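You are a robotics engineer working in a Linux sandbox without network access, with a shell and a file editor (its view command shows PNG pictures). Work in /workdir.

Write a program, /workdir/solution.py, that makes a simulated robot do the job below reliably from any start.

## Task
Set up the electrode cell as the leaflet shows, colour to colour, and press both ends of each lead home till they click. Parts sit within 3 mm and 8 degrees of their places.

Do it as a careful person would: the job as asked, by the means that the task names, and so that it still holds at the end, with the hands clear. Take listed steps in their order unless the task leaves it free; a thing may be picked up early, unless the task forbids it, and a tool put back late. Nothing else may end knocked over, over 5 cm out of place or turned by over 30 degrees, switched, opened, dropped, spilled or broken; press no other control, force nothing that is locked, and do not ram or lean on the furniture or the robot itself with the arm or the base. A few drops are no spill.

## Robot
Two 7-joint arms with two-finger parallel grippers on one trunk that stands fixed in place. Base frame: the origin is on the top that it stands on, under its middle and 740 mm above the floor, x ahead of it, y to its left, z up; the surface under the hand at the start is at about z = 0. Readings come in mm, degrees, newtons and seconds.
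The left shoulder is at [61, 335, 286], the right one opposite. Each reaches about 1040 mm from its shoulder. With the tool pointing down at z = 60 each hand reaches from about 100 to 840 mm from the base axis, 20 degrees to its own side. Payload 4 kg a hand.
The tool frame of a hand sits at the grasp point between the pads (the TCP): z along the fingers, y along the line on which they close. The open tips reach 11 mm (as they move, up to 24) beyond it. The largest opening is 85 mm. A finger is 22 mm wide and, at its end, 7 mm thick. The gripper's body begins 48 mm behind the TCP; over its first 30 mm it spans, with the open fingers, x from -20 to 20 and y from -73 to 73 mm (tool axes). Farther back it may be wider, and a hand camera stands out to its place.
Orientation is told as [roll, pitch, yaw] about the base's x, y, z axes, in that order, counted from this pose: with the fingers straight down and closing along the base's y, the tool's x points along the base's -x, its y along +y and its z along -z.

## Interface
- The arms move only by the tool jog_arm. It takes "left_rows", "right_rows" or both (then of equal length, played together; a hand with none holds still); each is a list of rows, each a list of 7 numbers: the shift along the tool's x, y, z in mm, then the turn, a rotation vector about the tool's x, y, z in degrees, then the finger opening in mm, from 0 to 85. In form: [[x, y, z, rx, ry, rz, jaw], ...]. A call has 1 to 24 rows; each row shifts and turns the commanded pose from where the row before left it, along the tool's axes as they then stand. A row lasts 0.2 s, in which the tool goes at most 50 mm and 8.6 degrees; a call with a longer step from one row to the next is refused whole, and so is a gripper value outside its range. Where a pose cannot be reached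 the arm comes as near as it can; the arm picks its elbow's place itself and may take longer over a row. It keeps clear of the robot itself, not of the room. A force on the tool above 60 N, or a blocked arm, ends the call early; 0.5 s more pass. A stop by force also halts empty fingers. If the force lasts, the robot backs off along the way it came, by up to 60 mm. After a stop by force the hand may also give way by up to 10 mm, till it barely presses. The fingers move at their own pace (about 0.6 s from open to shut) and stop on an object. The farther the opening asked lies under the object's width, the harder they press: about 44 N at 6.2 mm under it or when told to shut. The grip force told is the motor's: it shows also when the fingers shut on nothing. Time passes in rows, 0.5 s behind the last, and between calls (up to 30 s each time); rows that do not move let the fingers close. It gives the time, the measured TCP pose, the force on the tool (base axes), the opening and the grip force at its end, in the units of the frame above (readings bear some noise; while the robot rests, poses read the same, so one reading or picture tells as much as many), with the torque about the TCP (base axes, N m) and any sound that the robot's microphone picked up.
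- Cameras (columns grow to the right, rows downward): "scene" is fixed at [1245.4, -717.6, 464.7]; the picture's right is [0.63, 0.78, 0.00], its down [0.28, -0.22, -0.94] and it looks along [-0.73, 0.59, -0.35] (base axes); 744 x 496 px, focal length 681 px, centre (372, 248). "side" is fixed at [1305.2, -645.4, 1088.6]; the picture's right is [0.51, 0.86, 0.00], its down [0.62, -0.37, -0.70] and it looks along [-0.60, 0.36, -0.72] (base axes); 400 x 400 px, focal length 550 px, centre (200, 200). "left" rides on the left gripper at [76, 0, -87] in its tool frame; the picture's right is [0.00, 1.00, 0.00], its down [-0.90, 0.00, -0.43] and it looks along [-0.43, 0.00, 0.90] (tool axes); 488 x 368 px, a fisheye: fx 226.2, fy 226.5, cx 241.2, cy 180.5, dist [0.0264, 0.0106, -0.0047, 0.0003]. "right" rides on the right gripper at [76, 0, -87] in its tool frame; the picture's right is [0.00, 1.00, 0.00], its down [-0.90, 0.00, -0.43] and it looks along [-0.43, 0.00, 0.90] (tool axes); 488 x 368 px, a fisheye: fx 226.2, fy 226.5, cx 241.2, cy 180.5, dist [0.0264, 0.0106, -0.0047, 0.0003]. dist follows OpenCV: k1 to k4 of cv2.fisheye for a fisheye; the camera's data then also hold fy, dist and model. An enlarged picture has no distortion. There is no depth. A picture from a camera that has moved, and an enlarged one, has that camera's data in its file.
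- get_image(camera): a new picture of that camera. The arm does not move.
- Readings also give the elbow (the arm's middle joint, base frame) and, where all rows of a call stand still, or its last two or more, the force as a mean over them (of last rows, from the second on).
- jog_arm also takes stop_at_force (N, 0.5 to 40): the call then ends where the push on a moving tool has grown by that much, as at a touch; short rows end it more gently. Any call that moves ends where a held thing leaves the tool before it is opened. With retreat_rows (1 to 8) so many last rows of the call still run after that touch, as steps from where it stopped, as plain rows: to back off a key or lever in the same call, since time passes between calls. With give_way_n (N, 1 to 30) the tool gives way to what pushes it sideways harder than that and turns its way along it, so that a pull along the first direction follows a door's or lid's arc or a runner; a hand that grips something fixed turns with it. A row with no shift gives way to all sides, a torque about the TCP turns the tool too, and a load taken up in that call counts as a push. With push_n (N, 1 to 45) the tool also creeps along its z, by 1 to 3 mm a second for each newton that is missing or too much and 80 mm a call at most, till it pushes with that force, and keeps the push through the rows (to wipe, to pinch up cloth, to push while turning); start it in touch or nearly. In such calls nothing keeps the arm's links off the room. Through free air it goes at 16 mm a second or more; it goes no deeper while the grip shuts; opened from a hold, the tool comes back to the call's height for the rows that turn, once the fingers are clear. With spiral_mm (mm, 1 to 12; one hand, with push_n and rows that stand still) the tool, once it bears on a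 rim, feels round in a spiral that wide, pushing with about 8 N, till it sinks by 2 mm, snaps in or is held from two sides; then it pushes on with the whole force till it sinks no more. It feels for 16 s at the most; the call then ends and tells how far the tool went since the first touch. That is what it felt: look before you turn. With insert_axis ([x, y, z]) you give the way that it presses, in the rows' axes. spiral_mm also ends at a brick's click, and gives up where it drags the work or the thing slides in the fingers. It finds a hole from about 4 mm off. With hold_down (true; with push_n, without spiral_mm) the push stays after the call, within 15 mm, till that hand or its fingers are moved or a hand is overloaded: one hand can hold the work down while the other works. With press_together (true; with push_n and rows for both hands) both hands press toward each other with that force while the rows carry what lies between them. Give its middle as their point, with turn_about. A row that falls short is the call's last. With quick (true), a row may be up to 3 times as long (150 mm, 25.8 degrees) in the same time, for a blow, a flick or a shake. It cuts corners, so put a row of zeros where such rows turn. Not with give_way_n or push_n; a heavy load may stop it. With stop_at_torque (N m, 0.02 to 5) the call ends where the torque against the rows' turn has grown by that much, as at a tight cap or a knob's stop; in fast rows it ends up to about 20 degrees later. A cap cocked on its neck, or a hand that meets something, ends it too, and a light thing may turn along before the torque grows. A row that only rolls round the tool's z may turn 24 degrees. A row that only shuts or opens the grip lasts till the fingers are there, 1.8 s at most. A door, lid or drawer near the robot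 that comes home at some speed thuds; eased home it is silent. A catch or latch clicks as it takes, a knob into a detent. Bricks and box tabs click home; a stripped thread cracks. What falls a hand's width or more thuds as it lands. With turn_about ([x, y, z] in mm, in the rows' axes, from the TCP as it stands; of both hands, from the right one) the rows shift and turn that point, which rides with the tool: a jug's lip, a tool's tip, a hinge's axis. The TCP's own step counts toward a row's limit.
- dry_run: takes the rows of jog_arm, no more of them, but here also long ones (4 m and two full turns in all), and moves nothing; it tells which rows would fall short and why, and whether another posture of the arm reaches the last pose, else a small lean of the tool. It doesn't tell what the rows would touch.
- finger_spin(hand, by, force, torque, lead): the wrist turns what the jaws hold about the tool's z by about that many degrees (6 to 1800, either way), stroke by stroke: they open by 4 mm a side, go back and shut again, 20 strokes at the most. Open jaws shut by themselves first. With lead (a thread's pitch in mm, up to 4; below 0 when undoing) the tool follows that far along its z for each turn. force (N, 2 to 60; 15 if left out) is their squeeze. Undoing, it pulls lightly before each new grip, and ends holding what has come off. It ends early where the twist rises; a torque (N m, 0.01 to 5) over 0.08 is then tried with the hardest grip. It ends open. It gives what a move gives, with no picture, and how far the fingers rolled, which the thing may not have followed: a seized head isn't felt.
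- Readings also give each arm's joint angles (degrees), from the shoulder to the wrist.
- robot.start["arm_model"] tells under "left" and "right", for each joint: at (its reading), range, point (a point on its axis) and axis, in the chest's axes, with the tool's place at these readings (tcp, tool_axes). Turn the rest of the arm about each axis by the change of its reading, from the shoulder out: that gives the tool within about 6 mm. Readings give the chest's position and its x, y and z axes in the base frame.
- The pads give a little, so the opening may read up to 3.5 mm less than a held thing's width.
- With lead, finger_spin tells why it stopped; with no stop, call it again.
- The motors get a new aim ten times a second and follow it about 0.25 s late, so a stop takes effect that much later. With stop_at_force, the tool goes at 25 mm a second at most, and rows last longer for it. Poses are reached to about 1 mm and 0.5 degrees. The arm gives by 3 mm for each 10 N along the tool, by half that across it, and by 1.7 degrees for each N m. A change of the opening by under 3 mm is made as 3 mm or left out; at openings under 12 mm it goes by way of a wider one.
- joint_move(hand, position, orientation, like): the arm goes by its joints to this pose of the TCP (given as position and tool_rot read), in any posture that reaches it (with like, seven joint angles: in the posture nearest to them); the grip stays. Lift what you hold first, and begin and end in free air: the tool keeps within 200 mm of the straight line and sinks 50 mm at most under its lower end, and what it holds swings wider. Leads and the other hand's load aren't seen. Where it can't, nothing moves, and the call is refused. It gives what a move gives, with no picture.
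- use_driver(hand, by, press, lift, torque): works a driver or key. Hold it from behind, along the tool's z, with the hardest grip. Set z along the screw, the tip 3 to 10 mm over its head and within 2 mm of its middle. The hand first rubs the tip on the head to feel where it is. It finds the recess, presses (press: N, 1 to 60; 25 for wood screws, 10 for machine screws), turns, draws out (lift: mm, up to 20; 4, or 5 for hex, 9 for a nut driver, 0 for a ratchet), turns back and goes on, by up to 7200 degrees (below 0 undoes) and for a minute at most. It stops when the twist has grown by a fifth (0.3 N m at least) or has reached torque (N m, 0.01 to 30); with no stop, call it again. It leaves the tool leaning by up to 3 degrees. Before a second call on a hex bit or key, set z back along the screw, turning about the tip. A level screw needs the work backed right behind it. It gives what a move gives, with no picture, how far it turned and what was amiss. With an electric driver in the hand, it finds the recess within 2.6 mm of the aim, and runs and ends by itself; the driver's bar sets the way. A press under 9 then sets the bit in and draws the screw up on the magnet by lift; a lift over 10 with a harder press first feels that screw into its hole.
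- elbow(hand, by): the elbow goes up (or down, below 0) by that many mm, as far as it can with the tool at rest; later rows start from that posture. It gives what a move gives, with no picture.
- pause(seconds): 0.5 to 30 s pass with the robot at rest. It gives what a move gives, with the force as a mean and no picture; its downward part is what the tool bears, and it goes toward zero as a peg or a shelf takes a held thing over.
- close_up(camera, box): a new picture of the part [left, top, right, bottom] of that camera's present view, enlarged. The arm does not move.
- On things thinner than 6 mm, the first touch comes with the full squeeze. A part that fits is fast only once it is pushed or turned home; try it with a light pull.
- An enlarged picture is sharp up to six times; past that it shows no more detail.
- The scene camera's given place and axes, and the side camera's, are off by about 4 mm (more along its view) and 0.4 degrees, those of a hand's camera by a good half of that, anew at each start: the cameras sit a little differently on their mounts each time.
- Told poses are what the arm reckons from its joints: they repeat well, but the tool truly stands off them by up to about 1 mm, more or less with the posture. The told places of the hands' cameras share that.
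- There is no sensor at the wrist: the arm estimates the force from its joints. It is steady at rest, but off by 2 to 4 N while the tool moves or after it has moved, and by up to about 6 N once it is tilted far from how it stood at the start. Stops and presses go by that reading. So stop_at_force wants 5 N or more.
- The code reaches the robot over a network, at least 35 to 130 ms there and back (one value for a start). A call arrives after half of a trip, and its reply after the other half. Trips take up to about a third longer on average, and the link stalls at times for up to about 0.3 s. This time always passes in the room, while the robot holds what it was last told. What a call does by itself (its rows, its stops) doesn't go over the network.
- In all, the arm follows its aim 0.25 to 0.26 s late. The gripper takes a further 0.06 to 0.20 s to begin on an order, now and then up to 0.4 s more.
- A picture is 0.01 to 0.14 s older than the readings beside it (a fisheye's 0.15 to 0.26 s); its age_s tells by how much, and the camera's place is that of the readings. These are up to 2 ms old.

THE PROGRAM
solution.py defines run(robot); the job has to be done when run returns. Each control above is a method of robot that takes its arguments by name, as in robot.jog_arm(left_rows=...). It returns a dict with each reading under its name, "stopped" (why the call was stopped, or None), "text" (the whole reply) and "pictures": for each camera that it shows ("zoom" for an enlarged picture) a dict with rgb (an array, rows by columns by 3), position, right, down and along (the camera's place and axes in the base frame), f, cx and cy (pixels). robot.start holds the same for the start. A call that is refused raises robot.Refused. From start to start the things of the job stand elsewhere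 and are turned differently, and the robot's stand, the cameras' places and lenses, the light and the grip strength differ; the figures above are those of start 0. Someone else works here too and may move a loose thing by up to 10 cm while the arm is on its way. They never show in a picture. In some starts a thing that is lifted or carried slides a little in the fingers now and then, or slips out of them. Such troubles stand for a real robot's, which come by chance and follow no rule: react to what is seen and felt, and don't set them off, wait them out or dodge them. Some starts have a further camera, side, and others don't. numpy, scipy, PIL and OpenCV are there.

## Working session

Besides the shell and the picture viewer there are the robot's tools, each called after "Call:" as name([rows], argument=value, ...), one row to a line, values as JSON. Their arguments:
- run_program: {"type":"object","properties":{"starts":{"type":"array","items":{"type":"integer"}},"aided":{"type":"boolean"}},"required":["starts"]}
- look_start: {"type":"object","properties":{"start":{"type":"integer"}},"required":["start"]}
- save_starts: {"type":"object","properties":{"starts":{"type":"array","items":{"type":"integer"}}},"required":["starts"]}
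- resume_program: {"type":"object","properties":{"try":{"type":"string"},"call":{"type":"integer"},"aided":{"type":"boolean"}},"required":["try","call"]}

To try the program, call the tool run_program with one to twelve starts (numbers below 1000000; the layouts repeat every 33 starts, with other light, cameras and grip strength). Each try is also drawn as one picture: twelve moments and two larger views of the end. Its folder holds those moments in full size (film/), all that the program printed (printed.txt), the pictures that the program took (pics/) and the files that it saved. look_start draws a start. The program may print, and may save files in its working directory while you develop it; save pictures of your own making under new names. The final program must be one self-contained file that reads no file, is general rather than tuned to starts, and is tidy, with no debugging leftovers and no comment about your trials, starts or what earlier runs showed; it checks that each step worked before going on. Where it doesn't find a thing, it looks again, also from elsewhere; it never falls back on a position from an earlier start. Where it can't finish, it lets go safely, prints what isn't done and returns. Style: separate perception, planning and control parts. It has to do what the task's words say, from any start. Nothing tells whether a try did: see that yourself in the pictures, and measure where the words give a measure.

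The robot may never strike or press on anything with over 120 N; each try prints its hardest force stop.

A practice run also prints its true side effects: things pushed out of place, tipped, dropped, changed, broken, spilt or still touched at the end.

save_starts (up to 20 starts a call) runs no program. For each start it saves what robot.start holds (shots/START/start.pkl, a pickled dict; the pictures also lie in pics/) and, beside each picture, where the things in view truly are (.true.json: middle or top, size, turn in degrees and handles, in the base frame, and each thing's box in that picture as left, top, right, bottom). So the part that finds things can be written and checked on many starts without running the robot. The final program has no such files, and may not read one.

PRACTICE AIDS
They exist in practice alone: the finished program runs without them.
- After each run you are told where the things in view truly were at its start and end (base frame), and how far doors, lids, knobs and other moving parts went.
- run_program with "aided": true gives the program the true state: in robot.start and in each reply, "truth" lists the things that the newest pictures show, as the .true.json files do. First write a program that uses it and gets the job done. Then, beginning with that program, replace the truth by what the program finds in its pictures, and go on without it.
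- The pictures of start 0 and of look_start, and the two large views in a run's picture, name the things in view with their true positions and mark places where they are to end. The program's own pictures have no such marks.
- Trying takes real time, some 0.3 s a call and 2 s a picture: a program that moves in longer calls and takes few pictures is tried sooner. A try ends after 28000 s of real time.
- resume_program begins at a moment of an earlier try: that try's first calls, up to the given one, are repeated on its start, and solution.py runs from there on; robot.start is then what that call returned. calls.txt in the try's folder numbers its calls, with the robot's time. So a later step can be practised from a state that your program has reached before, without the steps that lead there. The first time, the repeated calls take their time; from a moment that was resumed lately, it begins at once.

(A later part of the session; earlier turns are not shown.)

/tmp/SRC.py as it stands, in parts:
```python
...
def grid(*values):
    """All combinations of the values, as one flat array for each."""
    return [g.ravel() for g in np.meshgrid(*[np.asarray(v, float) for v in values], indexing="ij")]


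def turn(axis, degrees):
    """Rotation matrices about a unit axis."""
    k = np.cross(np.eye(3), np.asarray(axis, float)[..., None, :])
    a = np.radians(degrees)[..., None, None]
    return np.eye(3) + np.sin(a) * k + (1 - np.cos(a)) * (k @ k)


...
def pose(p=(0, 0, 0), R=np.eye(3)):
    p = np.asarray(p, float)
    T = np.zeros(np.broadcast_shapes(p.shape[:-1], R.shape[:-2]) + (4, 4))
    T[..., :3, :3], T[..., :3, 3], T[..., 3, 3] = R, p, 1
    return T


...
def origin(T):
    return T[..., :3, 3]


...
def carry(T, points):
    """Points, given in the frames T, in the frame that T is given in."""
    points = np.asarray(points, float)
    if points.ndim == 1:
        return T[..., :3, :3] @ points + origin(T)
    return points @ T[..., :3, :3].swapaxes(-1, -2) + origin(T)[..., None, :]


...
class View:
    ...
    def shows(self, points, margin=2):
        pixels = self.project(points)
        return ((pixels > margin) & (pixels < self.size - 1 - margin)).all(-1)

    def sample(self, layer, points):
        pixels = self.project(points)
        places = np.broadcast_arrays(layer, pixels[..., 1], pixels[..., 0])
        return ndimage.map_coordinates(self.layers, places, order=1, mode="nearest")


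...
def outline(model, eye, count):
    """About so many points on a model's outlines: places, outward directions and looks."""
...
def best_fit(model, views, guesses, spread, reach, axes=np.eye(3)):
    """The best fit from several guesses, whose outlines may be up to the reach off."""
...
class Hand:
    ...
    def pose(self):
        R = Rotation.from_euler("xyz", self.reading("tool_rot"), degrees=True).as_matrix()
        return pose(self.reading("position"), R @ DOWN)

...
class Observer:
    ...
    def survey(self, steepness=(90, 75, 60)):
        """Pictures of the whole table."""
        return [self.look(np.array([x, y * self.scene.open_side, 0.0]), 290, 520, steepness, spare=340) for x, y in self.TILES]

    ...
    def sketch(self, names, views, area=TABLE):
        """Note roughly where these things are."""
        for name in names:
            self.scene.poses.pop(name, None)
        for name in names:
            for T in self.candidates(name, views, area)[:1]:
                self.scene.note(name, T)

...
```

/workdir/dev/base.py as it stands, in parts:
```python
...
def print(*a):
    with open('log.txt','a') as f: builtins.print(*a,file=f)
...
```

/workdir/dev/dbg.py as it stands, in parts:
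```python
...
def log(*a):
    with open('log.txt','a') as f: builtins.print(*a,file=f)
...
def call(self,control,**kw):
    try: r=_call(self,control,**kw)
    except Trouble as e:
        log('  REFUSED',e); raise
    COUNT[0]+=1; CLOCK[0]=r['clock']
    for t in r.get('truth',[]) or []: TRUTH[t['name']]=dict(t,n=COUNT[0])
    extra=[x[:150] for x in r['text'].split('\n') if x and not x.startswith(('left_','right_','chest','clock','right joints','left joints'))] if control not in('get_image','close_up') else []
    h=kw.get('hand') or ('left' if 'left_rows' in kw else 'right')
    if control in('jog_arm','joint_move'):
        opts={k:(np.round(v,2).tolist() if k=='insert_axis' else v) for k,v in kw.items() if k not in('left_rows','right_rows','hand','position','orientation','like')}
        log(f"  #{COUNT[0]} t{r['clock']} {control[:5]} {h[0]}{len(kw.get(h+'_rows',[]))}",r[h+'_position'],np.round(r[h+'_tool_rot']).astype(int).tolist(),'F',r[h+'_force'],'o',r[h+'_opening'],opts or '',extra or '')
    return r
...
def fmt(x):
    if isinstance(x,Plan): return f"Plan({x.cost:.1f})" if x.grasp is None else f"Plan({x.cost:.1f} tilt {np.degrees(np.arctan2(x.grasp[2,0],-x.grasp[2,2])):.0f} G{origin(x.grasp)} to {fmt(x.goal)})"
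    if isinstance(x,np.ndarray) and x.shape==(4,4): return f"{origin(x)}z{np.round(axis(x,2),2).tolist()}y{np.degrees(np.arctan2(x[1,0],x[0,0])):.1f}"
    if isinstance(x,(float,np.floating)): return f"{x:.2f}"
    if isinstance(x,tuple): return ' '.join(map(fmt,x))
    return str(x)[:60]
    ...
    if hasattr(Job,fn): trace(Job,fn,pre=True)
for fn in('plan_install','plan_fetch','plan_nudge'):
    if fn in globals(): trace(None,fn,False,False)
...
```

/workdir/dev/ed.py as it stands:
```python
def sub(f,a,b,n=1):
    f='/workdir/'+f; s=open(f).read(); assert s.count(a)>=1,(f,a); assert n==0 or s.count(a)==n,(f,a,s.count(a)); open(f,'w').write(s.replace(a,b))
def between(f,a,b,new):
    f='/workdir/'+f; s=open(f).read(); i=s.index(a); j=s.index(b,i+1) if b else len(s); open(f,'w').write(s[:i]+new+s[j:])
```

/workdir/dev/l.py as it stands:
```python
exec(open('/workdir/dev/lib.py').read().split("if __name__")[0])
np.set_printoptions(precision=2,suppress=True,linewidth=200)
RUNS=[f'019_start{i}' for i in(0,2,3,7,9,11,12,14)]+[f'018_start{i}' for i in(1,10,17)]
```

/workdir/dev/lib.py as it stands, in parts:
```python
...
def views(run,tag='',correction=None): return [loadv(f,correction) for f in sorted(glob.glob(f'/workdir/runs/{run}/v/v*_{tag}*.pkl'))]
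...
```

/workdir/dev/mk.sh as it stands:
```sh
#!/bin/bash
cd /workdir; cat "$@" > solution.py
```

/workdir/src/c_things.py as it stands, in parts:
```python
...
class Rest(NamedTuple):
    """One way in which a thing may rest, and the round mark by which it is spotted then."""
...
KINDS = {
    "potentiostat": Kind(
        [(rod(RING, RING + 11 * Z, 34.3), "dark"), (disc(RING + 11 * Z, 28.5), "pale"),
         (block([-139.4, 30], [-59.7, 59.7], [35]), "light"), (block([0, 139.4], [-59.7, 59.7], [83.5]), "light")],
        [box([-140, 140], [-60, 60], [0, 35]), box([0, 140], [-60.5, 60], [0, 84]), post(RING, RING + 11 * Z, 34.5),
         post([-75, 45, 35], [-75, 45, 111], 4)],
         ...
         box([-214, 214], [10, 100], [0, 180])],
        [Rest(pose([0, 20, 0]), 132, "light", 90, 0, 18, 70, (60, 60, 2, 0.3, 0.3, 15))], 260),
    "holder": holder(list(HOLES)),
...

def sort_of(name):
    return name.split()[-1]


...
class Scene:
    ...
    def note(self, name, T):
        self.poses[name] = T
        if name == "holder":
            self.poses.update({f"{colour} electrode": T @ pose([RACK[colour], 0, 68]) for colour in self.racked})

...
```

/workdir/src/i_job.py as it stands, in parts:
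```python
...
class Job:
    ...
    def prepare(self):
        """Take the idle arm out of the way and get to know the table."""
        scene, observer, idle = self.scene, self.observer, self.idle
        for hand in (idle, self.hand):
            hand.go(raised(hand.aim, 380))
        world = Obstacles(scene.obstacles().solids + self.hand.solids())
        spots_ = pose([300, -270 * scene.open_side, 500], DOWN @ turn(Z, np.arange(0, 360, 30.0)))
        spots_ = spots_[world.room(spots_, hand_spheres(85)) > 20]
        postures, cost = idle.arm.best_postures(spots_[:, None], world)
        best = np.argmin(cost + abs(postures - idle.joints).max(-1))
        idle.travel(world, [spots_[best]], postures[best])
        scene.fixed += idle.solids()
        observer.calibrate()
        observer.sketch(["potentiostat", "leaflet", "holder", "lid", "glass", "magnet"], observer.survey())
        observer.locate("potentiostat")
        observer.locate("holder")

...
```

Call:
run_program(starts=[0,2,7,11], aided=true)

```text
start 0: the program ran to its end; ended at 8 s after 6 calls; force stops 0; side effects: none; picture: runs/020_start0/film.png
truly, at the start (base frame, mm): glass cell middle [675.0, -281.0, 30.0], turned 177.0 degrees; stirring magnet middle [312.0, -171.0, 6.0], turned -155.0 degrees; cell lid middle [380.0, -289.0, 11.0], turned 134.0 degrees; green electrode middle [270.0, -76.0, 51.0], turned -32.0 degrees; red electrode middle [202.0, -34.0, 51.0], turned -32.0 degrees; blue electrode middle [304.0, -97.0, 51.0], turned -32.0 degrees; yellow gas tube middle [236.0, -55.0, 52.0], turned -32.0 degrees; green connector middle [736.0, -252.0, 9.0], turned 146.0 degrees; green plug middle [756.0, -300.0, 6.0], turned -123.0 degrees; red connector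 middle [509.0, -264.0, 8.0], turned 164.0 degrees; red plug middle [690.0, -210.0, 6.0], turned -94.0 degrees; blue connector middle [919.0, -57.0, 8.0], turned -164.0 degrees; blue plug middle [847.0, -91.0, 6.0], turned 88.0 degrees; leaflet middle [422.0, 162.0, 133.0], turned 5.0 degrees; potentiostat middle [530.0, -118.0, 56.0], turned 0.0 degrees; electrode holder middle [253.0, -65.0, 27.0], turned -32.0 degrees
truly, at the end (base frame, mm): glass cell middle [675.0, -281.0, 30.0], turned 177.0 degrees; stirring magnet middle [312.0, -171.0, 6.0], turned -155.0 degrees; cell lid middle [380.0, -289.0, 11.0], turned 134.0 degrees; green electrode middle [270.0, -76.0, 51.0], turned -32.0 degrees; red electrode middle [202.0, -34.0, 51.0], turned -32.0 degrees; blue electrode middle [304.0, -97.0, 51.0], turned -32.0 degrees; yellow gas tube middle [236.0, -55.0, 52.0], turned -32.0 degrees; green connector middle [736.0, -252.0, 9.0], turned 146.0 degrees; green plug middle [756.0, -300.0, 6.0], turned -123.0 degrees; red connector middle [509.0, -264.0, 8.0], turned 164.0 degrees; red plug middle [690.0, -210.0, 6.0], turned -94.0 degrees; blue connector middle [919.0, -57.0, 8.0], turned -164.0 degrees; blue plug middle [847.0, -91.0, 6.0], turned 88.0 degrees; potentiostat middle [530.0, -118.0, 56.0], turned 0.0 degrees
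EXC KeyError('clock')

start 2: the program ran to its end; ended at 9 s after 6 calls; force stops 0; side effects: none; picture: runs/020_start2/film.png
truly, at the start (base frame, mm): glass cell middle [458.0, -265.0, 30.0], turned 97.0 degrees; stirring magnet middle [623.0, -218.0, 6.0], turned -69.0 degrees; cell lid middle [266.0, -25.0, 11.0], turned 100.0 degrees; green electrode middle [284.0, -233.0, 51.0], turned -20.0 degrees; red electrode middle [209.0, -206.0, 51.0], turned -20.0 degrees; blue electrode middle [322.0, -247.0, 51.0], turned -20.0 degrees; yellow gas tube middle [246.0, -219.0, 52.0], turned -20.0 degrees; green connector middle [575.0, -254.0, 6.0], turned -157.0 degrees; green plug middle [852.0, -320.0, 6.0], turned -109.0 degrees; red connector middle [658.0, -22.0, 8.0], turned -128.0 degrees; red plug middle [898.0, -151.0, 6.0], turned 114.0 degrees; blue connector middle [863.0, -59.0, 8.0], turned -34.0 degrees; blue plug middle [829.0, -118.0, 6.0], turned 124.0 degrees; leaflet middle [491.0, 190.0, 133.0], turned -16.0 degrees; potentiostat middle [580.0, -118.0, 56.0], turned 0.0 degrees; electrode holder middle [265.0, -226.0, 27.0], turned -20.0 degrees
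truly, at the end (base frame, mm): glass cell middle [458.0, -265.0, 30.0], turned 97.0 degrees; stirring magnet middle [623.0, -218.0, 6.0], turned -69.0 degrees; cell lid middle [266.0, -25.0, 11.0], turned 100.0 degrees; green electrode middle [284.0, -233.0, 51.0], turned -20.0 degrees; red electrode middle [209.0, -206.0, 51.0], turned -20.0 degrees; blue electrode middle [322.0, -247.0, 51.0], turned -20.0 degrees; yellow gas tube middle [246.0, -219.0, 52.0], turned -20.0 degrees; green connector middle [575.0, -254.0, 6.0], turned -157.0 degrees; green plug middle [852.0, -320.0, 6.0], turned -109.0 degrees; red connector middle [658.0, -22.0, 8.0], turned -128.0 degrees; red plug middle [898.0, -151.0, 6.0], turned 114.0 degrees; blue connector middle [863.0, -59.0, 8.0], turned -34.0 degrees; blue plug middle [829.0, -118.0, 6.0], turned 124.0 degrees; potentiostat middle [580.0, -118.0, 56.0], turned 0.0 degrees; electrode holder middle [265.0, -226.0, 27.0], turned -20.0 degrees
EXC KeyError('clock')

start 7: the program ran to its end; ended at 7 s after 6 calls; force stops 0; side effects: none; picture: runs/020_start7/film.png
truly, at the start (base frame, mm): glass cell middle [433.0, 9.0, 30.0], turned 107.0 degrees; stirring magnet middle [635.0, -223.0, 6.0], turned 139.0 degrees; cell lid middle [356.0, -307.0, 11.0], turned 31.0 degrees; green electrode middle [257.0, -155.0, 51.0], turned -10.0 degrees; red electrode middle [179.0, -141.0, 51.0], turned -10.0 degrees; blue electrode middle [297.0, -163.0, 51.0], turned -10.0 degrees; yellow gas tube middle [218.0, -148.0, 52.0], turned -10.0 degrees; green connector middle [723.0, -254.0, 7.0], turned -114.0 degrees; green plug middle [799.0, -233.0, 6.0], turned -88.0 degrees; red connector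 middle [720.0, -213.0, 8.0], turned 139.0 degrees; red plug middle [844.0, -197.0, 6.0], turned -134.0 degrees; blue connector middle [841.0, -381.0, 8.0], turned 128.0 degrees; blue plug middle [809.0, -48.0, 6.0], turned 113.0 degrees; leaflet middle [508.0, 207.0, 133.0], turned 14.0 degrees; potentiostat middle [530.0, -118.0, 56.0], turned 0.0 degrees; electrode holder middle [238.0, -152.0, 27.0], turned -10.0 degrees
truly, at the end (base frame, mm): glass cell middle [433.0, 9.0, 30.0], turned 107.0 degrees; stirring magnet middle [635.0, -223.0, 6.0], turned 139.0 degrees; cell lid middle [356.0, -307.0, 11.0], turned 31.0 degrees; green electrode middle [257.0, -155.0, 51.0], turned -10.0 degrees; red electrode middle [179.0, -141.0, 51.0], turned -10.0 degrees; blue electrode middle [297.0, -163.0, 51.0], turned -10.0 degrees; yellow gas tube middle [218.0, -148.0, 52.0], turned -10.0 degrees; green connector middle [723.0, -254.0, 7.0], turned -114.0 degrees; green plug middle [799.0, -233.0, 6.0], turned -88.0 degrees; red connector middle [720.0, -213.0, 8.0], turned 139.0 degrees; red plug middle [844.0, -197.0, 6.0], turned -134.0 degrees; blue connector middle [841.0, -381.0, 8.0], turned 128.0 degrees; blue plug middle [809.0, -48.0, 6.0], turned 113.0 degrees; potentiostat middle [530.0, -118.0, 56.0], turned 0.0 degrees
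EXC KeyError('clock')

start 11: the program ran to its end; ended at 6 s after 6 calls; force stops 0; side effects: none; picture: runs/020_start11/film.png
truly, at the start (base frame, mm): glass cell middle [693.0, 259.0, 30.0], turned 50.0 degrees; stirring magnet middle [373.0, 182.0, 6.0], turned -122.0 degrees; cell lid middle [789.0, 291.0, 11.0], turned -13.0 degrees; green electrode middle [821.0, 127.0, 51.0], turned -178.0 degrees; red electrode middle [901.0, 130.0, 51.0], turned -178.0 degrees; blue electrode middle [781.0, 126.0, 51.0], turned -178.0 degrees; yellow gas tube middle [861.0, 129.0, 52.0], turned -178.0 degrees; green connector middle [349.0, 326.0, 7.0], turned -10.0 degrees; green plug middle [333.0, 359.0, 6.0], turned 74.0 degrees; red connector middle [618.0, 227.0, 7.0], turned -170.0 degrees; red plug middle [270.0, 199.0, 6.0], turned -95.0 degrees; blue connector middle [357.0, 50.0, 7.0], turned -144.0 degrees; blue plug middle [257.0, -2.0, 6.0], turned -104.0 degrees; leaflet middle [688.0, -142.0, 133.0], turned -179.0 degrees; potentiostat middle [570.0, 118.0, 56.0], turned 180.0 degrees; red lead middle [420.0, 218.0, 2.0]
truly, at the end (base frame, mm): glass cell middle [693.0, 259.0, 30.0], turned 50.0 degrees; stirring magnet middle [373.0, 182.0, 6.0], turned -122.0 degrees; cell lid middle [789.0, 291.0, 11.0], turned -13.0 degrees; green electrode middle [821.0, 127.0, 51.0], turned -178.0 degrees; red electrode middle [901.0, 130.0, 51.0], turned -178.0 degrees; blue electrode middle [781.0, 126.0, 51.0], turned -178.0 degrees; yellow gas tube middle [861.0, 129.0, 52.0], turned -178.0 degrees; green connector middle [349.0, 326.0, 7.0], turned -10.0 degrees; green plug middle [333.0, 359.0, 6.0], turned 74.0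 degrees; red connector middle [618.0, 227.0, 7.0], turned -170.0 degrees; red plug middle [270.0, 199.0, 6.0], turned -95.0 degrees; blue connector middle [357.0, 50.0, 7.0], turned -144.0 degrees; blue plug middle [257.0, -2.0, 6.0], turned -104.0 degrees; potentiostat middle [570.0, 118.0, 56.0], turned 180.0 degrees; red lead middle [420.0, 218.0, 2.0]
EXC KeyError('clock')
```

```bash
cd /workdir; sed -i "s/CLOCK\[0\]=r\['clock'\]/CLOCK[0]=r.get('clock',CLOCK[0])/" dev/dbg.py; dev/mk.sh src/*.py dev/dbg.py; rm -rf runs/020*
```

```text
(no output)
```

Call:
run_program(starts=[0], aided=true)

```text
start 0: the program ran to its end; ended at 79 s after 52 calls; force stops 0; side effects: none; picture: runs/021_start0/film.png
truly, at the start (base frame, mm): glass cell middle [675.0, -281.0, 30.0], turned 177.0 degrees; stirring magnet middle [312.0, -171.0, 6.0], turned -155.0 degrees; cell lid middle [380.0, -289.0, 11.0], turned 134.0 degrees; green electrode middle [270.0, -76.0, 51.0], turned -32.0 degrees; red electrode middle [202.0, -34.0, 51.0], turned -32.0 degrees; blue electrode middle [304.0, -97.0, 51.0], turned -32.0 degrees; yellow gas tube middle [236.0, -55.0, 52.0], turned -32.0 degrees; green connector middle [736.0, -252.0, 9.0], turned 146.0 degrees; green plug middle [756.0, -300.0, 6.0], turned -123.0 degrees; red connector middle [509.0, -264.0, 8.0], turned 164.0 degrees; red plug middle [690.0, -210.0, 6.0], turned -94.0 degrees; blue connector middle [919.0, -57.0, 8.0], turned -164.0 degrees; blue plug middle [847.0, -91.0, 6.0], turned 88.0 degrees; leaflet middle [422.0, 162.0, 133.0], turned 5.0 degrees; potentiostat middle [530.0, -118.0, 56.0], turned 0.0 degrees; electrode holder middle [253.0, -65.0, 27.0], turned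 -32.0 degrees
truly, at the end (base frame, mm): glass cell middle [675.0, -281.0, 30.0], turned 177.0 degrees; stirring magnet middle [312.0, -171.0, 6.0], turned -155.0 degrees; cell lid middle [380.0, -289.0, 11.0], turned 134.0 degrees; green electrode middle [270.0, -76.0, 51.0], turned -32.0 degrees; red electrode middle [202.0, -34.0, 51.0], turned -32.0 degrees; blue electrode middle [304.0, -97.0, 51.0], turned -32.0 degrees; yellow gas tube middle [236.0, -55.0, 52.0], turned -32.0 degrees; green connector middle [736.0, -252.0, 9.0], turned 146.0 degrees; green plug middle [756.0, -300.0, 6.0], turned -123.0 degrees; red connector middle [509.0, -264.0, 8.0], turned 164.0 degrees; red plug middle [690.0, -210.0, 6.0], turned -94.0 degrees; blue connector middle [919.0, -57.0, 8.0], turned -164.0 degrees; blue plug middle [847.0, -91.0, 6.0], turned 88.0 degrees; leaflet middle [422.0, 162.0, 133.0], turned 5.0 degrees; potentiostat middle [530.0, -118.0, 56.0], turned 0.0 degrees; electrode holder middle [253.0, -65.0, 27.0], turned -32.0 degrees
EXC Trouble("the potentiostat isn't found")
```

```bash
cd /workdir; r=$(ls -td runs/*|head -1); grep '^>' $r/log.txt | cut -c1-200; tail -12 $r/log.txt | cut -c1-200
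```

```text
>#10 calibrate   
>#22 survey  = [<<run_path>.View object at 0x7fc12f782490>, <<run_path>.Vie 
> sketch potentiostat [ 532.2 -120.3    0. ]z[-0.0, 0.0, 1.0]y-0.2 true#22 [530, -118, 56] y0 t0
> sketch leaflet [ 558.1 -154.5    0.1]z[0.0, -0.0, 1.0]y-179.6 true#22 [422, 162, 133] y5 t0
> sketch holder [255.3 -67.3   0.2]z[0.0, 0.0, 1.0]y-31.9 true#22 [253, -65, 27] y-32 t0
> sketch lid None true#22 [380, -289, 11] y134 t0
> sketch glass [ 909.6 -148.1   -0.1]z[-0.0, 0.0, 1.0]y0.0 true#22 [675, -281, 30] y177 t0
> sketch magnet [ 313.6 -175.1   -0. ]z[-0.0, 0.0, 1.0]y0.0 true#22 [312, -171, 6] y-155 t0
>#25 inspect potentiostat = False [ 532.2 -120.3    0. ]z[-0.0, 0.0, 1.0]y-0.2  true#25 [530, -118, 56] y0 t0 
>#40 survey  = [<<run_path>.View object at 0x7fc12f7a1550>, <<run_path>.Vie 
>#52 survey  = [<<run_path>.View object at 0x7fc12f3483d0>, <<run_path>.Vie 
> EXC Traceback (most recent call last):
> end cpu 7 clock 78.4
         ~~~~^^^^^^^
  File "solution.py", line 1332, in run
    job.prepare()
    ~~~~~~~~~~~^^
  File "solution.py", line 1313, in prepare
    observer.locate("potentiostat")
    ~~~~~~~~~~~~~~~^^^^^^^^^^^^^^^^
  File "solution.py", line 1185, in locate
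    raise Trouble(f"the {name} isn't found")
<run_path>.Trouble: the potentiostat isn't found

> end cpu 7 clock 78.4
```

```bash
cd /workdir; python dev/lib.py 021_start0 4 0.75 survey
```

```text
(no output)
```

View /tmp/v.png

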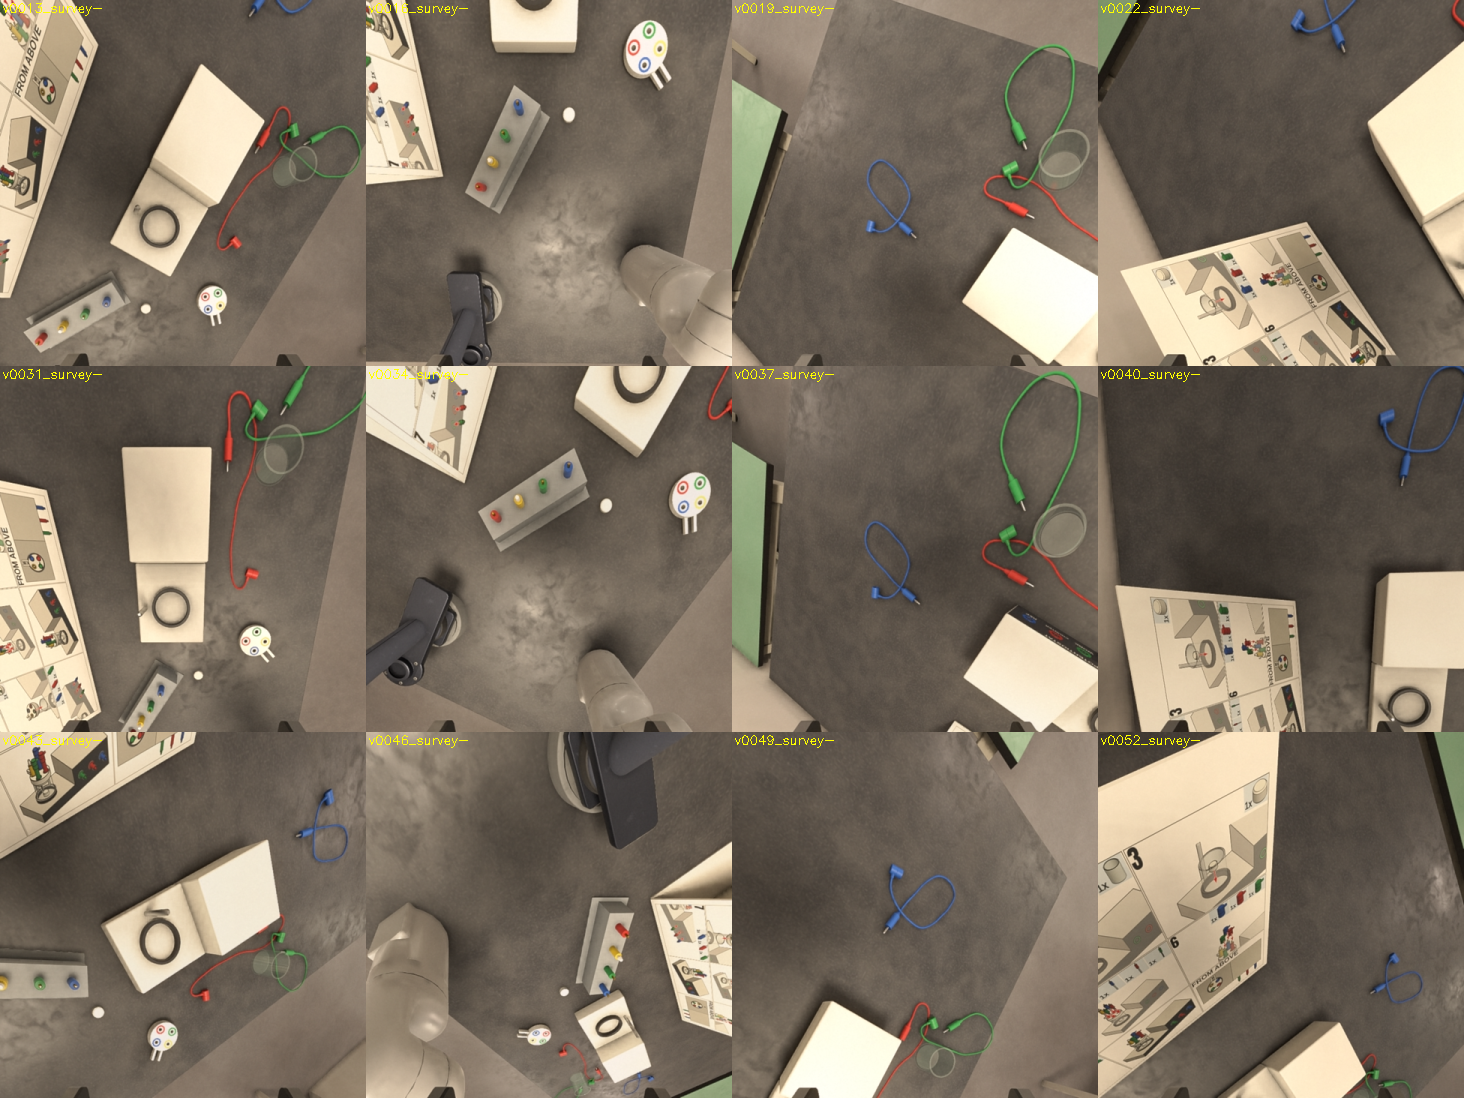

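```bash
cd /workdir; cat > /tmp/ed4.py <<'E'
exec(open('/workdir/dev/ed.py').read())
sub('src/c_things.py','''        [Rest(pose([0, 20, 0]), 132, "light", 90, 0, 18, 70, (60, 60, 2, 0.3, 0.3, 15))], 260),''','''        [], 260),''')
sub('src/c_things.py','''def sort_of(name):''','''def find_leaflet(views, open_side):
    """The leaflet is too large for one view: try it everywhere along the wall, against all of them."""
    x, y, yaw = grid(np.arange(150, 960, 24), np.arange(60, 380, 20), np.arange(-42, 43, 7))
    guesses = pose(np.c_[x, -open_side * y, 0 * x], turn(Z, yaw + 90 + 90 * open_side))
    model = KINDS["leaflet"].model
    places, outward, _ = outline(model, np.array([0, -500, 420]), 32)
    score = 0
    for view in views:
        inside, outside = (carry(guesses, places + side * outward) for side in (-18, 18))
        step = np.log((view.sample(0, inside) + 15) / (view.sample(0, outside) + 15))
        score = score + (np.tanh(2 * step) * view.shows(inside) * view.shows(outside)).sum(1)
    return best_fit(model, views, guesses[np.argsort(score)[-3:]], (15, 15, 1, 0.1, 0.1, 5), 25)


def sort_of(name):''')
sub('src/i_job.py','''        observer.sketch(["potentiostat", "leaflet", "holder", "lid", "glass", "magnet"], observer.survey())
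''','''        tiles = observer.survey()
        scene.note("leaflet", find_leaflet(tiles, scene.open_side)[0])
        observer.sketch(["potentiostat", "holder", "lid", "glass", "magnet"], tiles)
''')
sub('dev/dbg.py','''    if isinstance(x,tuple)''','''    if isinstance(x,list): return f'[{len(x)}]'
    if isinstance(x,tuple)''')
sub('dev/dbg.py',"'plan_nudge')","'plan_nudge','find_leaflet')")
E
python /tmp/ed4.py; cat > /tmp/t.py <<'E'
exec(open('/workdir/dev/l.py').read())
V=views('021_start0','survey')
for r,W in [('021',V[:4]),('021',V[4:8]),('021',V[8:])]+[(r,views(r,'tile')[-3:]) for r in RUNS[:8]]:
    tr=W[-1].truth; t=time.time(); T,s=find_leaflet(W,np.sign(tr['potentiostat']['centre'][1])); print(r,origin(T),np.degrees(np.arctan2(T[1,0],T[0,0])).round(),round(s,2),tr['leaflet']['centre'],tr['leaflet']['yaw'],round(time.time()-t,1))
E
python /tmp/t.py
```

```text
021 [424.48 159.87   0.36] 5.0 0.82 [422.0, 162.0, 133.0] 5.0 0.4
021 [424.78 159.7    0.45] 5.0 0.82 [422.0, 162.0, 133.0] 5.0 0.4
021 [426.89 162.88   0.27] 5.0 0.76 [422.0, 162.0, 133.0] 5.0 0.4
019_start0 [417.34 162.11   0.05] 5.0 0.71 [422.0, 162.0, 133.0] 5.0 0.3
019_start2 [495.06 192.44   0.09] -17.0 0.6 [491.0, 190.0, 133.0] -16.0 0.3
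019_start3 [506.79 185.77   0.01] 12.0 0.67 [486.0, 182.0, 133.0] 12.0 0.3
019_start7 [506.13 207.24   0.02] 14.0 0.72 [508.0, 207.0, 133.0] 14.0 0.3
019_start9 [633.77 186.79  -0.06] -5.0 0.7 [633.0, 183.0, 133.0] -5.0 0.3
019_start11 [ 692.53 -143.27    0.06] -178.0 0.61 [688.0, -142.0, 133.0] -179.0 0.3
019_start12 [482.88 190.59  -0.  ] -5.0 0.6 [485.0, 191.0, 133.0] -6.0 0.3
019_start14 [464.55 163.52   0.02] 4.0 0.68 [461.0, 164.0, 133.0] 4.0 0.3
```

```bash
cd /workdir; dev/mk.sh src/*.py dev/dbg.py; cat > dev/hi.sh <<'E'
#!/bin/bash
# hi.sh run-number start [grep pattern]
r=$(ls -d /workdir/runs/*$1_start$2); grep '^>' $r/log.txt | grep -E "${3:-.}" | cut -c2-${W:-210}
E
chmod +x dev/hi.sh
```

```text
(no output)
```

Call:
run_program(starts=[0], aided=true)

```text
start 0: the program ran to its end; ended at 330 s after 242 calls; force stops 0; side effects: none; picture: runs/022_start0/film.png
truly, at the start (base frame, mm): glass cell middle [675.0, -281.0, 30.0], turned 177.0 degrees; stirring magnet middle [312.0, -171.0, 6.0], turned -155.0 degrees; cell lid middle [380.0, -289.0, 11.0], turned 134.0 degrees; green electrode middle [270.0, -76.0, 51.0], turned -32.0 degrees; red electrode middle [202.0, -34.0, 51.0], turned -32.0 degrees; blue electrode middle [304.0, -97.0, 51.0], turned -32.0 degrees; yellow gas tube middle [236.0, -55.0, 52.0], turned -32.0 degrees; green connector middle [736.0, -252.0, 9.0], turned 146.0 degrees; green plug middle [756.0, -300.0, 6.0], turned -123.0 degrees; red connector middle [509.0, -264.0, 8.0], turned 164.0 degrees; red plug middle [690.0, -210.0, 6.0], turned -94.0 degrees; blue connector middle [919.0, -57.0, 8.0], turned -164.0 degrees; blue plug middle [847.0, -91.0, 6.0], turned 88.0 degrees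; leaflet middle [422.0, 162.0, 133.0], turned 5.0 degrees; potentiostat middle [530.0, -118.0, 56.0], turned 0.0 degrees; electrode holder middle [253.0, -65.0, 27.0], turned -32.0 degrees
truly, at the end (base frame, mm): glass cell middle [456.0, -118.0, 65.0], turned -155.0 degrees; stirring magnet middle [457.0, -119.0, 45.0], turned -155.0 degrees; cell lid middle [456.0, -106.0, 98.0], turned 2.0 degrees; green electrode middle [444.0, -132.0, 106.0], turned -61.0 degrees; red electrode middle [471.0, -132.0, 106.0], turned -28.0 degrees; blue electrode middle [470.0, -105.0, 106.0], turned -77.0 degrees; yellow gas tube middle [443.0, -106.0, 107.0], turned -28.0 degrees; green connector middle [736.0, -251.0, 9.0], turned 146.0 degrees; green plug middle [756.0, -300.0, 6.0], turned -123.0 degrees; red connector middle [509.0, -264.0, 8.0], turned 164.0 degrees; red plug middle [690.0, -210.0, 6.0], turned -94.0 degrees; blue connector middle [919.0, -57.0, 8.0], turned -164.0 degrees; blue plug middle [847.0, -91.0, 6.0], turned 88.0 degrees; potentiostat middle [530.0, -118.0, 56.0], turned 0.0 degrees; electrode holder middle [255.0, -67.0, 27.0], turned -32.0 degrees; red lead middle [636.0, -234.0, 2.0]
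```

```bash
cd /workdir; r=$(ls -td runs/*|head -1); grep '^>' $r/log.txt | cut -c1-200; tail -12 $r/log.txt | cut -c1-200
```

```text
>#10 calibrate   
>#22 survey  = [4] 
>#22 find_leaflet  = [425.  160.1   0.4]z[-0.0, 0.0, 1.0]y5.2 0.81 
> sketch potentiostat [ 532.1 -119.9    0. ]z[-0.0, 0.0, 1.0]y-0.2 true#22 [530, -118, 56] y0 t0
> sketch holder [255.6 -67.2   0.2]z[0.0, 0.0, 1.0]y-31.9 true#22 [253, -65, 27] y-32 t0
> sketch lid [ 390.1 -284.8    0. ]z[-0.0, 0.0, 1.0]y131.5 true#22 [380, -289, 11] y134 t0
> sketch glass [ 673.6 -283.7    0. ]z[-0.0, 0.0, 1.0]y0.0 true#22 [675, -281, 30] y177 t0
> sketch magnet [ 313.9 -174.9   -0. ]z[-0.0, 0.0, 1.0]y0.0 true#22 [312, -171, 6] y-155 t0
>      share 0.73
>#28 inspect potentiostat = True [ 530.2 -120.8   -0.1]z[-0.0, 0.0, 1.0]y-0.2 d[-1.9 -0.9 -0.1] true#28 [530, -118, 56] y0 t0 
>      share 0.43
>#34 inspect holder = True [254.5 -66.8   0.4]z[-0.0, -0.0, 1.0]y-31.3 d[-1.1  0.4  0.3] true#34 [253, -65, 27] y-32 t0 
>#34 install glass ...
>      share 0.58
> #40 inspect glass = True [ 674.5 -284.3   -0.4]z[-0.0, 0.0, 1.0]y0.0 d[ 1.  -0.6 -0.4] true#40 [675, -281, 30] y177 t0 
> #40 plan_install glass = Plan(0.7 tilt -15 G[-1.3 -2.2 52.8] to [ 455.2 -120.5   34.9]z[-0.0, 0.0, 1.0]y29.8) 
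>      share 0.85
>  #44 refine glass = True [ 674.2 -283.7   -0.3]z[-0.0, 0.0, 1.0]y0.0 d[-0.3  0.5  0.1] true#44 [675, -281, 30] y177 t0 
> #53 take glass  
>      share 0.63
>  #56 in_hand glass = [10.2  0.1 51.7]z[-0.26, -0.0, -0.97]y-119.0 0.63 
>      share 0.23
>  #58 refine potentiostat = False [ 530.2 -120.8   -0.1]z[-0.0, 0.0, 1.0]y-0.2  true#58 [530, -118, 56] y0 t0 
> #60 insert glass  
> #64 let_go glass  [ 454.9 -120.3   34.8]z[-0.0, 0.0, 1.0]y29.6  true#64 [454, -118, 65] y-153 t0 
>#64 install glass  [ 455.2 -120.5   34.9]z[-0.0, 0.0, 1.0]y-0.2 d[-218.4  163.2   34.8] true#64 [454, -118, 65] y-153 t0 
>#64 install magnet ...
>      share 0.72
> #70 inspect magnet = True [ 311.6 -172.8   -0.5]z[0.0, -0.0, 1.0]y0.2 d[-2.3  2.1 -0.5] true#70 [312, -171, 6] y-155 t0 
> #70 plan_install magnet = Plan(2.5 tilt 0 G[ 0.   0.  31.4] to [ 455.2 -120.5   50.4]z[-0.0, 0.0, 1.0]y-0.2) 
>      share 0.68
>  #75 refine magnet = True [ 313.  -172.8   -0.5]z[0.0, -0.0, 1.0]y0.2 d[ 1.4 -0.  -0. ] true#75 [312, -171, 6] y-155 t0 
> #84 take magnet  
>      share 0.40
>  #87 in_hand magnet = [-0.5  0.  32. ]z[-0.0, -0.0, -1.0]y60.1 0.40 
>      share 0.23
>  #89 refine glass = False [ 455.2 -120.5   34.9]z[-0.0, 0.0, 1.0]y-0.2  true#89 [454, -118, 65] y-153 t0 
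> #94 insert magnet  
> #99 let_go magnet  [ 455.7 -120.3   50.7]z[-0.0, -0.0, 1.0]y-0.2  true#99 [457, -119, 45] y-155 t0 
>#99 install magnet  [ 455.2 -120.5   38.9]z[-0.0, 0.0, 1.0]y-0.2 d[141.2  54.4  38.9] true#99 [457, -119, 45] y-155 t0 
>#99 install lid ...
>      share 0.49
> #105 inspect lid = True [ 390.1 -282.6   -0.5]z[-0.0, 0.0, 1.0]y133.9 d[-0.1  2.2 -0.5] true#105 [380, -289, 11] y134 t0 
> #105 plan_install lid = Plan(1.4 tilt -30 G[-0.  -6.4 27.1] to [ 455.1 -120.5   86.9]z[-0.0, 0.0, 1.0]y-0.2) 
>      share 0.77
>  #109 refine lid = True [ 390.3 -282.    -0.5]z[-0.0, 0.0, 1.0]y133.6 d[0.2 0.6 0. ] true#109 [380, -289, 11] y134 t0 
> #118 take lid  
>      share 0.47
>  #122 in_hand lid = [ 6.8  0.1 26.1]z[-0.5, 0.0, -0.87]y-90.2 0.47 
>      share 0.21
>  #124 refine potentiostat = False [ 530.2 -120.8   -0.1]z[-0.0, 0.0, 1.0]y-0.2  true#124 [530, -118, 56] y0 t0 
> #129 insert lid  
> #133 let_go lid  [ 455.4 -119.4   86.7]z[-0.0, -0.0, 1.0]y-0.3  true#133 [456, -107, 98] y0 t0 
>#133 install lid  [ 455.1 -120.5   86.9]z[-0.0, 0.0, 1.0]y-0.2 d[ 65.  164.3  86.9] true#133 [456, -107, 98] y0 t0 
>#133 install yellow electrode ...
> #133 plan_install yellow electrode = Plan(1.2 tilt -15 G[ 0.   4.2 21.2] to [ 441.8 -107.   122.9]z[-0.0, 0.0, 1.0]y-30.2) 
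>      share 0.70
>  #137 refine yellow electrode = True [238.  -54.8  68.4]z[-0.0, -0.0, 1.0]y-31.4 d[ 0.6  1.6 -0.1] true#137 [236, -55, 52] y-32 t0 
> #145 take yellow electrode  
>      share 0.52
>  #148 in_hand yellow electrode = [ 2.1  0.7 21.8]z[-0.26, 0.0, -0.97]y90.0 0.52 
>      share 0.53
>  #150 refine lid = True [ 457.4 -119.7   86.8]z[-0.0, 0.0, 1.0]y0.1 d[ 2.3  0.8 -0. ] true#150 [456, -107, 98] y0 t0 
> #156 insert yellow electrode  
> #160 let_go yellow electrode  [ 443.6 -105.7  122.7]z[-0.0, -0.0, 1.0]y-30.1  true#160 [442, -106, 107] y-30 t0 
>#160 install yellow electrode  [ 444.  -106.3  122.8]z[-0.0, 0.0, 1.0]y0.1 d[206.6 -49.9  54.4] true#160 [442, -106, 107] y-30 t0 
>#160 install blue electrode ...
> #160 plan_install blue electrode = Plan(1.2 tilt -15 G[ 1.1  4.1 21.2] to [ 470.8 -106.2  122.8]z[-0.0, 0.0, 1.0]y-79.9) 
>      share 0.81
>  #164 refine blue electrode = True [307.8 -98.3  68.4]z[-0.0, 0.0, 1.0]y-31.3 d[ 2.1 -0.4 -0. ] true#164 [306, -97, 51] y-32 t0 
> #173 take blue electrode  
>      share 0.53
>  #176 in_hand blue electrode = [ 2.1  0.7 21. ]z[-0.26, 0.0, -0.97]y75.5 0.53 
>      share 0.49
>  #178 refine lid = True [ 457.  -121.    86.9]z[-0.0, 0.0, 1.0]y0.2 d[-0.4 -1.3  0. ] true#178 [455, -107, 98] y1 t0 
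> #184 insert blue electrode  
> #188 let_go blue electrode  [ 470.5 -107.5  123.2]z[-0.0, 0.01, 1.0]y-79.7  true#188 [469, -106, 106] y-79 t0 
>#188 install blue electrode  [ 470.4 -107.5  122.9]z[-0.0, 0.0, 1.0]y0.2 d[164.6  -9.5  54.4] true#188 [469, -106, 106] y-79 t0 
>#188 install red electrode ...
> #188 plan_install red electrode = Plan(1.5 tilt 0 G[ 0.   0.  21.5] to [ 470.5 -134.3  122.9]z[-0.0, 0.0, 1.0]y-29.8) 
>      share 0.80
>  #192 refine red electrode = True [205.5 -35.2  68.4]z[-0.0, -0.0, 1.0]y-31.3 d[ 2.2  0.4 -0. ] true#192 [204, -35, 51] y-32 t0 
> #201 take red electrode  
>      share 0.67
>  #204 in_hand red electrode = [ 1.8 -0.  21.7]z[0.01, -0.0, -1.0]y105.2 0.67 
>      share 0.49
>  #206 refine lid = True [ 456.5 -120.1   86.9]z[-0.0, 0.0, 1.0]y-0.3 d[-0.5  0.9  0. ] true#206 [455, -107, 98] y0 t0 
> #212 insert red electrode  
> #216 let_go red electrode  [ 470. -133.  123.]z[0.01, -0.0, 1.0]y-30.0  true#216 [469, -133, 106] y-30 t0 
>#216 install red electrode  [ 469.8 -133.5  122.9]z[-0.0, 0.0, 1.0]y-0.3 d[266.6 -98.   54.4] true#216 [469, -133, 106] y-30 t0 
>#216 install green electrode ...
> #216 plan_install green electrode = Plan(2.2 tilt 0 G[ 0.   0.  21.5] to [ 443.  -133.4  122.9]z[-0.0, 0.0, 1.0]y-60.3) 
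>      share 0.73
>  #220 refine green electrode = True [273.5 -77.7  68.4]z[-0.0, 0.0, 1.0]y-31.3 d[ 1.9 -0.6 -0. ] true#220 [272, -77, 51] y-32 t0 
> #227 take green electrode  
>      share 0.53
>  #230 in_hand green electrode = [-0.2  0.2 20.6]z[0.0, 0.0, -1.0]y104.9 0.53 
>      share 0.44
>  #232 refine lid = True [ 457.3 -120.6   86.9]z[-0.0, 0.0, 1.0]y-0.5 d[ 0.8 -0.6  0. ] true#232 [456, -107, 98] y0 t0 
> #238 insert green electrode  
> #242 let_go green electrode  [ 444.3 -133.1  123.3]z[-0.0, -0.0, 1.0]y-60.5  true#242 [444, -132, 106] y-61 t0 
>#242 install green electrode  [ 443.8 -133.9  122.9]z[-0.0, 0.0, 1.0]y-0.5 d[172.2 -56.7  54.5] true#242 [444, -132, 106] y-61 t0 
> end cpu 9 clock 329.7
  #235 t318.0 jog_a r1 [443.7, -134.2, 190.5] [0, 0, -136] F [1.7, 0.4, -1.9] o 11.5  
  #236 t318.8 jog_a r1 [443.7, -132.9, 190.1] [0, 0, -136] F [1.7, -0.6, -2.9] o 11.5  
  #237 t324.2 jog_a r24 [444.2, -133.0, 143.9] [0, 0, -136] F [2.7, -1.2, 1.7] o 11.5 {'stop_at_force': 6.0} 
  #238 t325.5 jog_a r2 [444.1, -132.9, 143.9] [0, 0, -136] F [3.4, -1.0, -1.3] o 11.5 {'stop_at_force': 6.0} ["stopped in row 2 (right hand): the force on the tool changed by as much as was asked; the
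> #238 insert green electrode  
  #239 t326.4 jog_a r1 [444.2, -132.9, 143.9] [0, 0, -136] F [3.5, -0.9, -1.5] o 11.5  
  #240 t327.5 jog_a r1 [444.2, -132.9, 143.9] [0, 0, -136] F [3.7, -1.0, -2.0] o 17.7  
  #241 t328.7 jog_a r3 [443.9, -133.3, 163.8] [0, 0, -136] F [1.6, -3.2, -3.0] o 17.7  
  #242 t329.7 jog_a r1 [443.3, -133.6, 193.6] [0, 0, -136] F [0.2, 0.4, -3.0] o 17.7  
> #242 let_go green electrode  [ 444.3 -133.1  123.3]z[-0.0, -0.0, 1.0]y-60.5  true#242 [444, -132, 106] y-61 t0 
>#242 install green electrode  [ 443.8 -133.9  122.9]z[-0.0, 0.0, 1.0]y-0.5 d[172.2 -56.7  54.5] true#242 [444, -132, 106] y-61 t0 
> end cpu 9 clock 329.7
```

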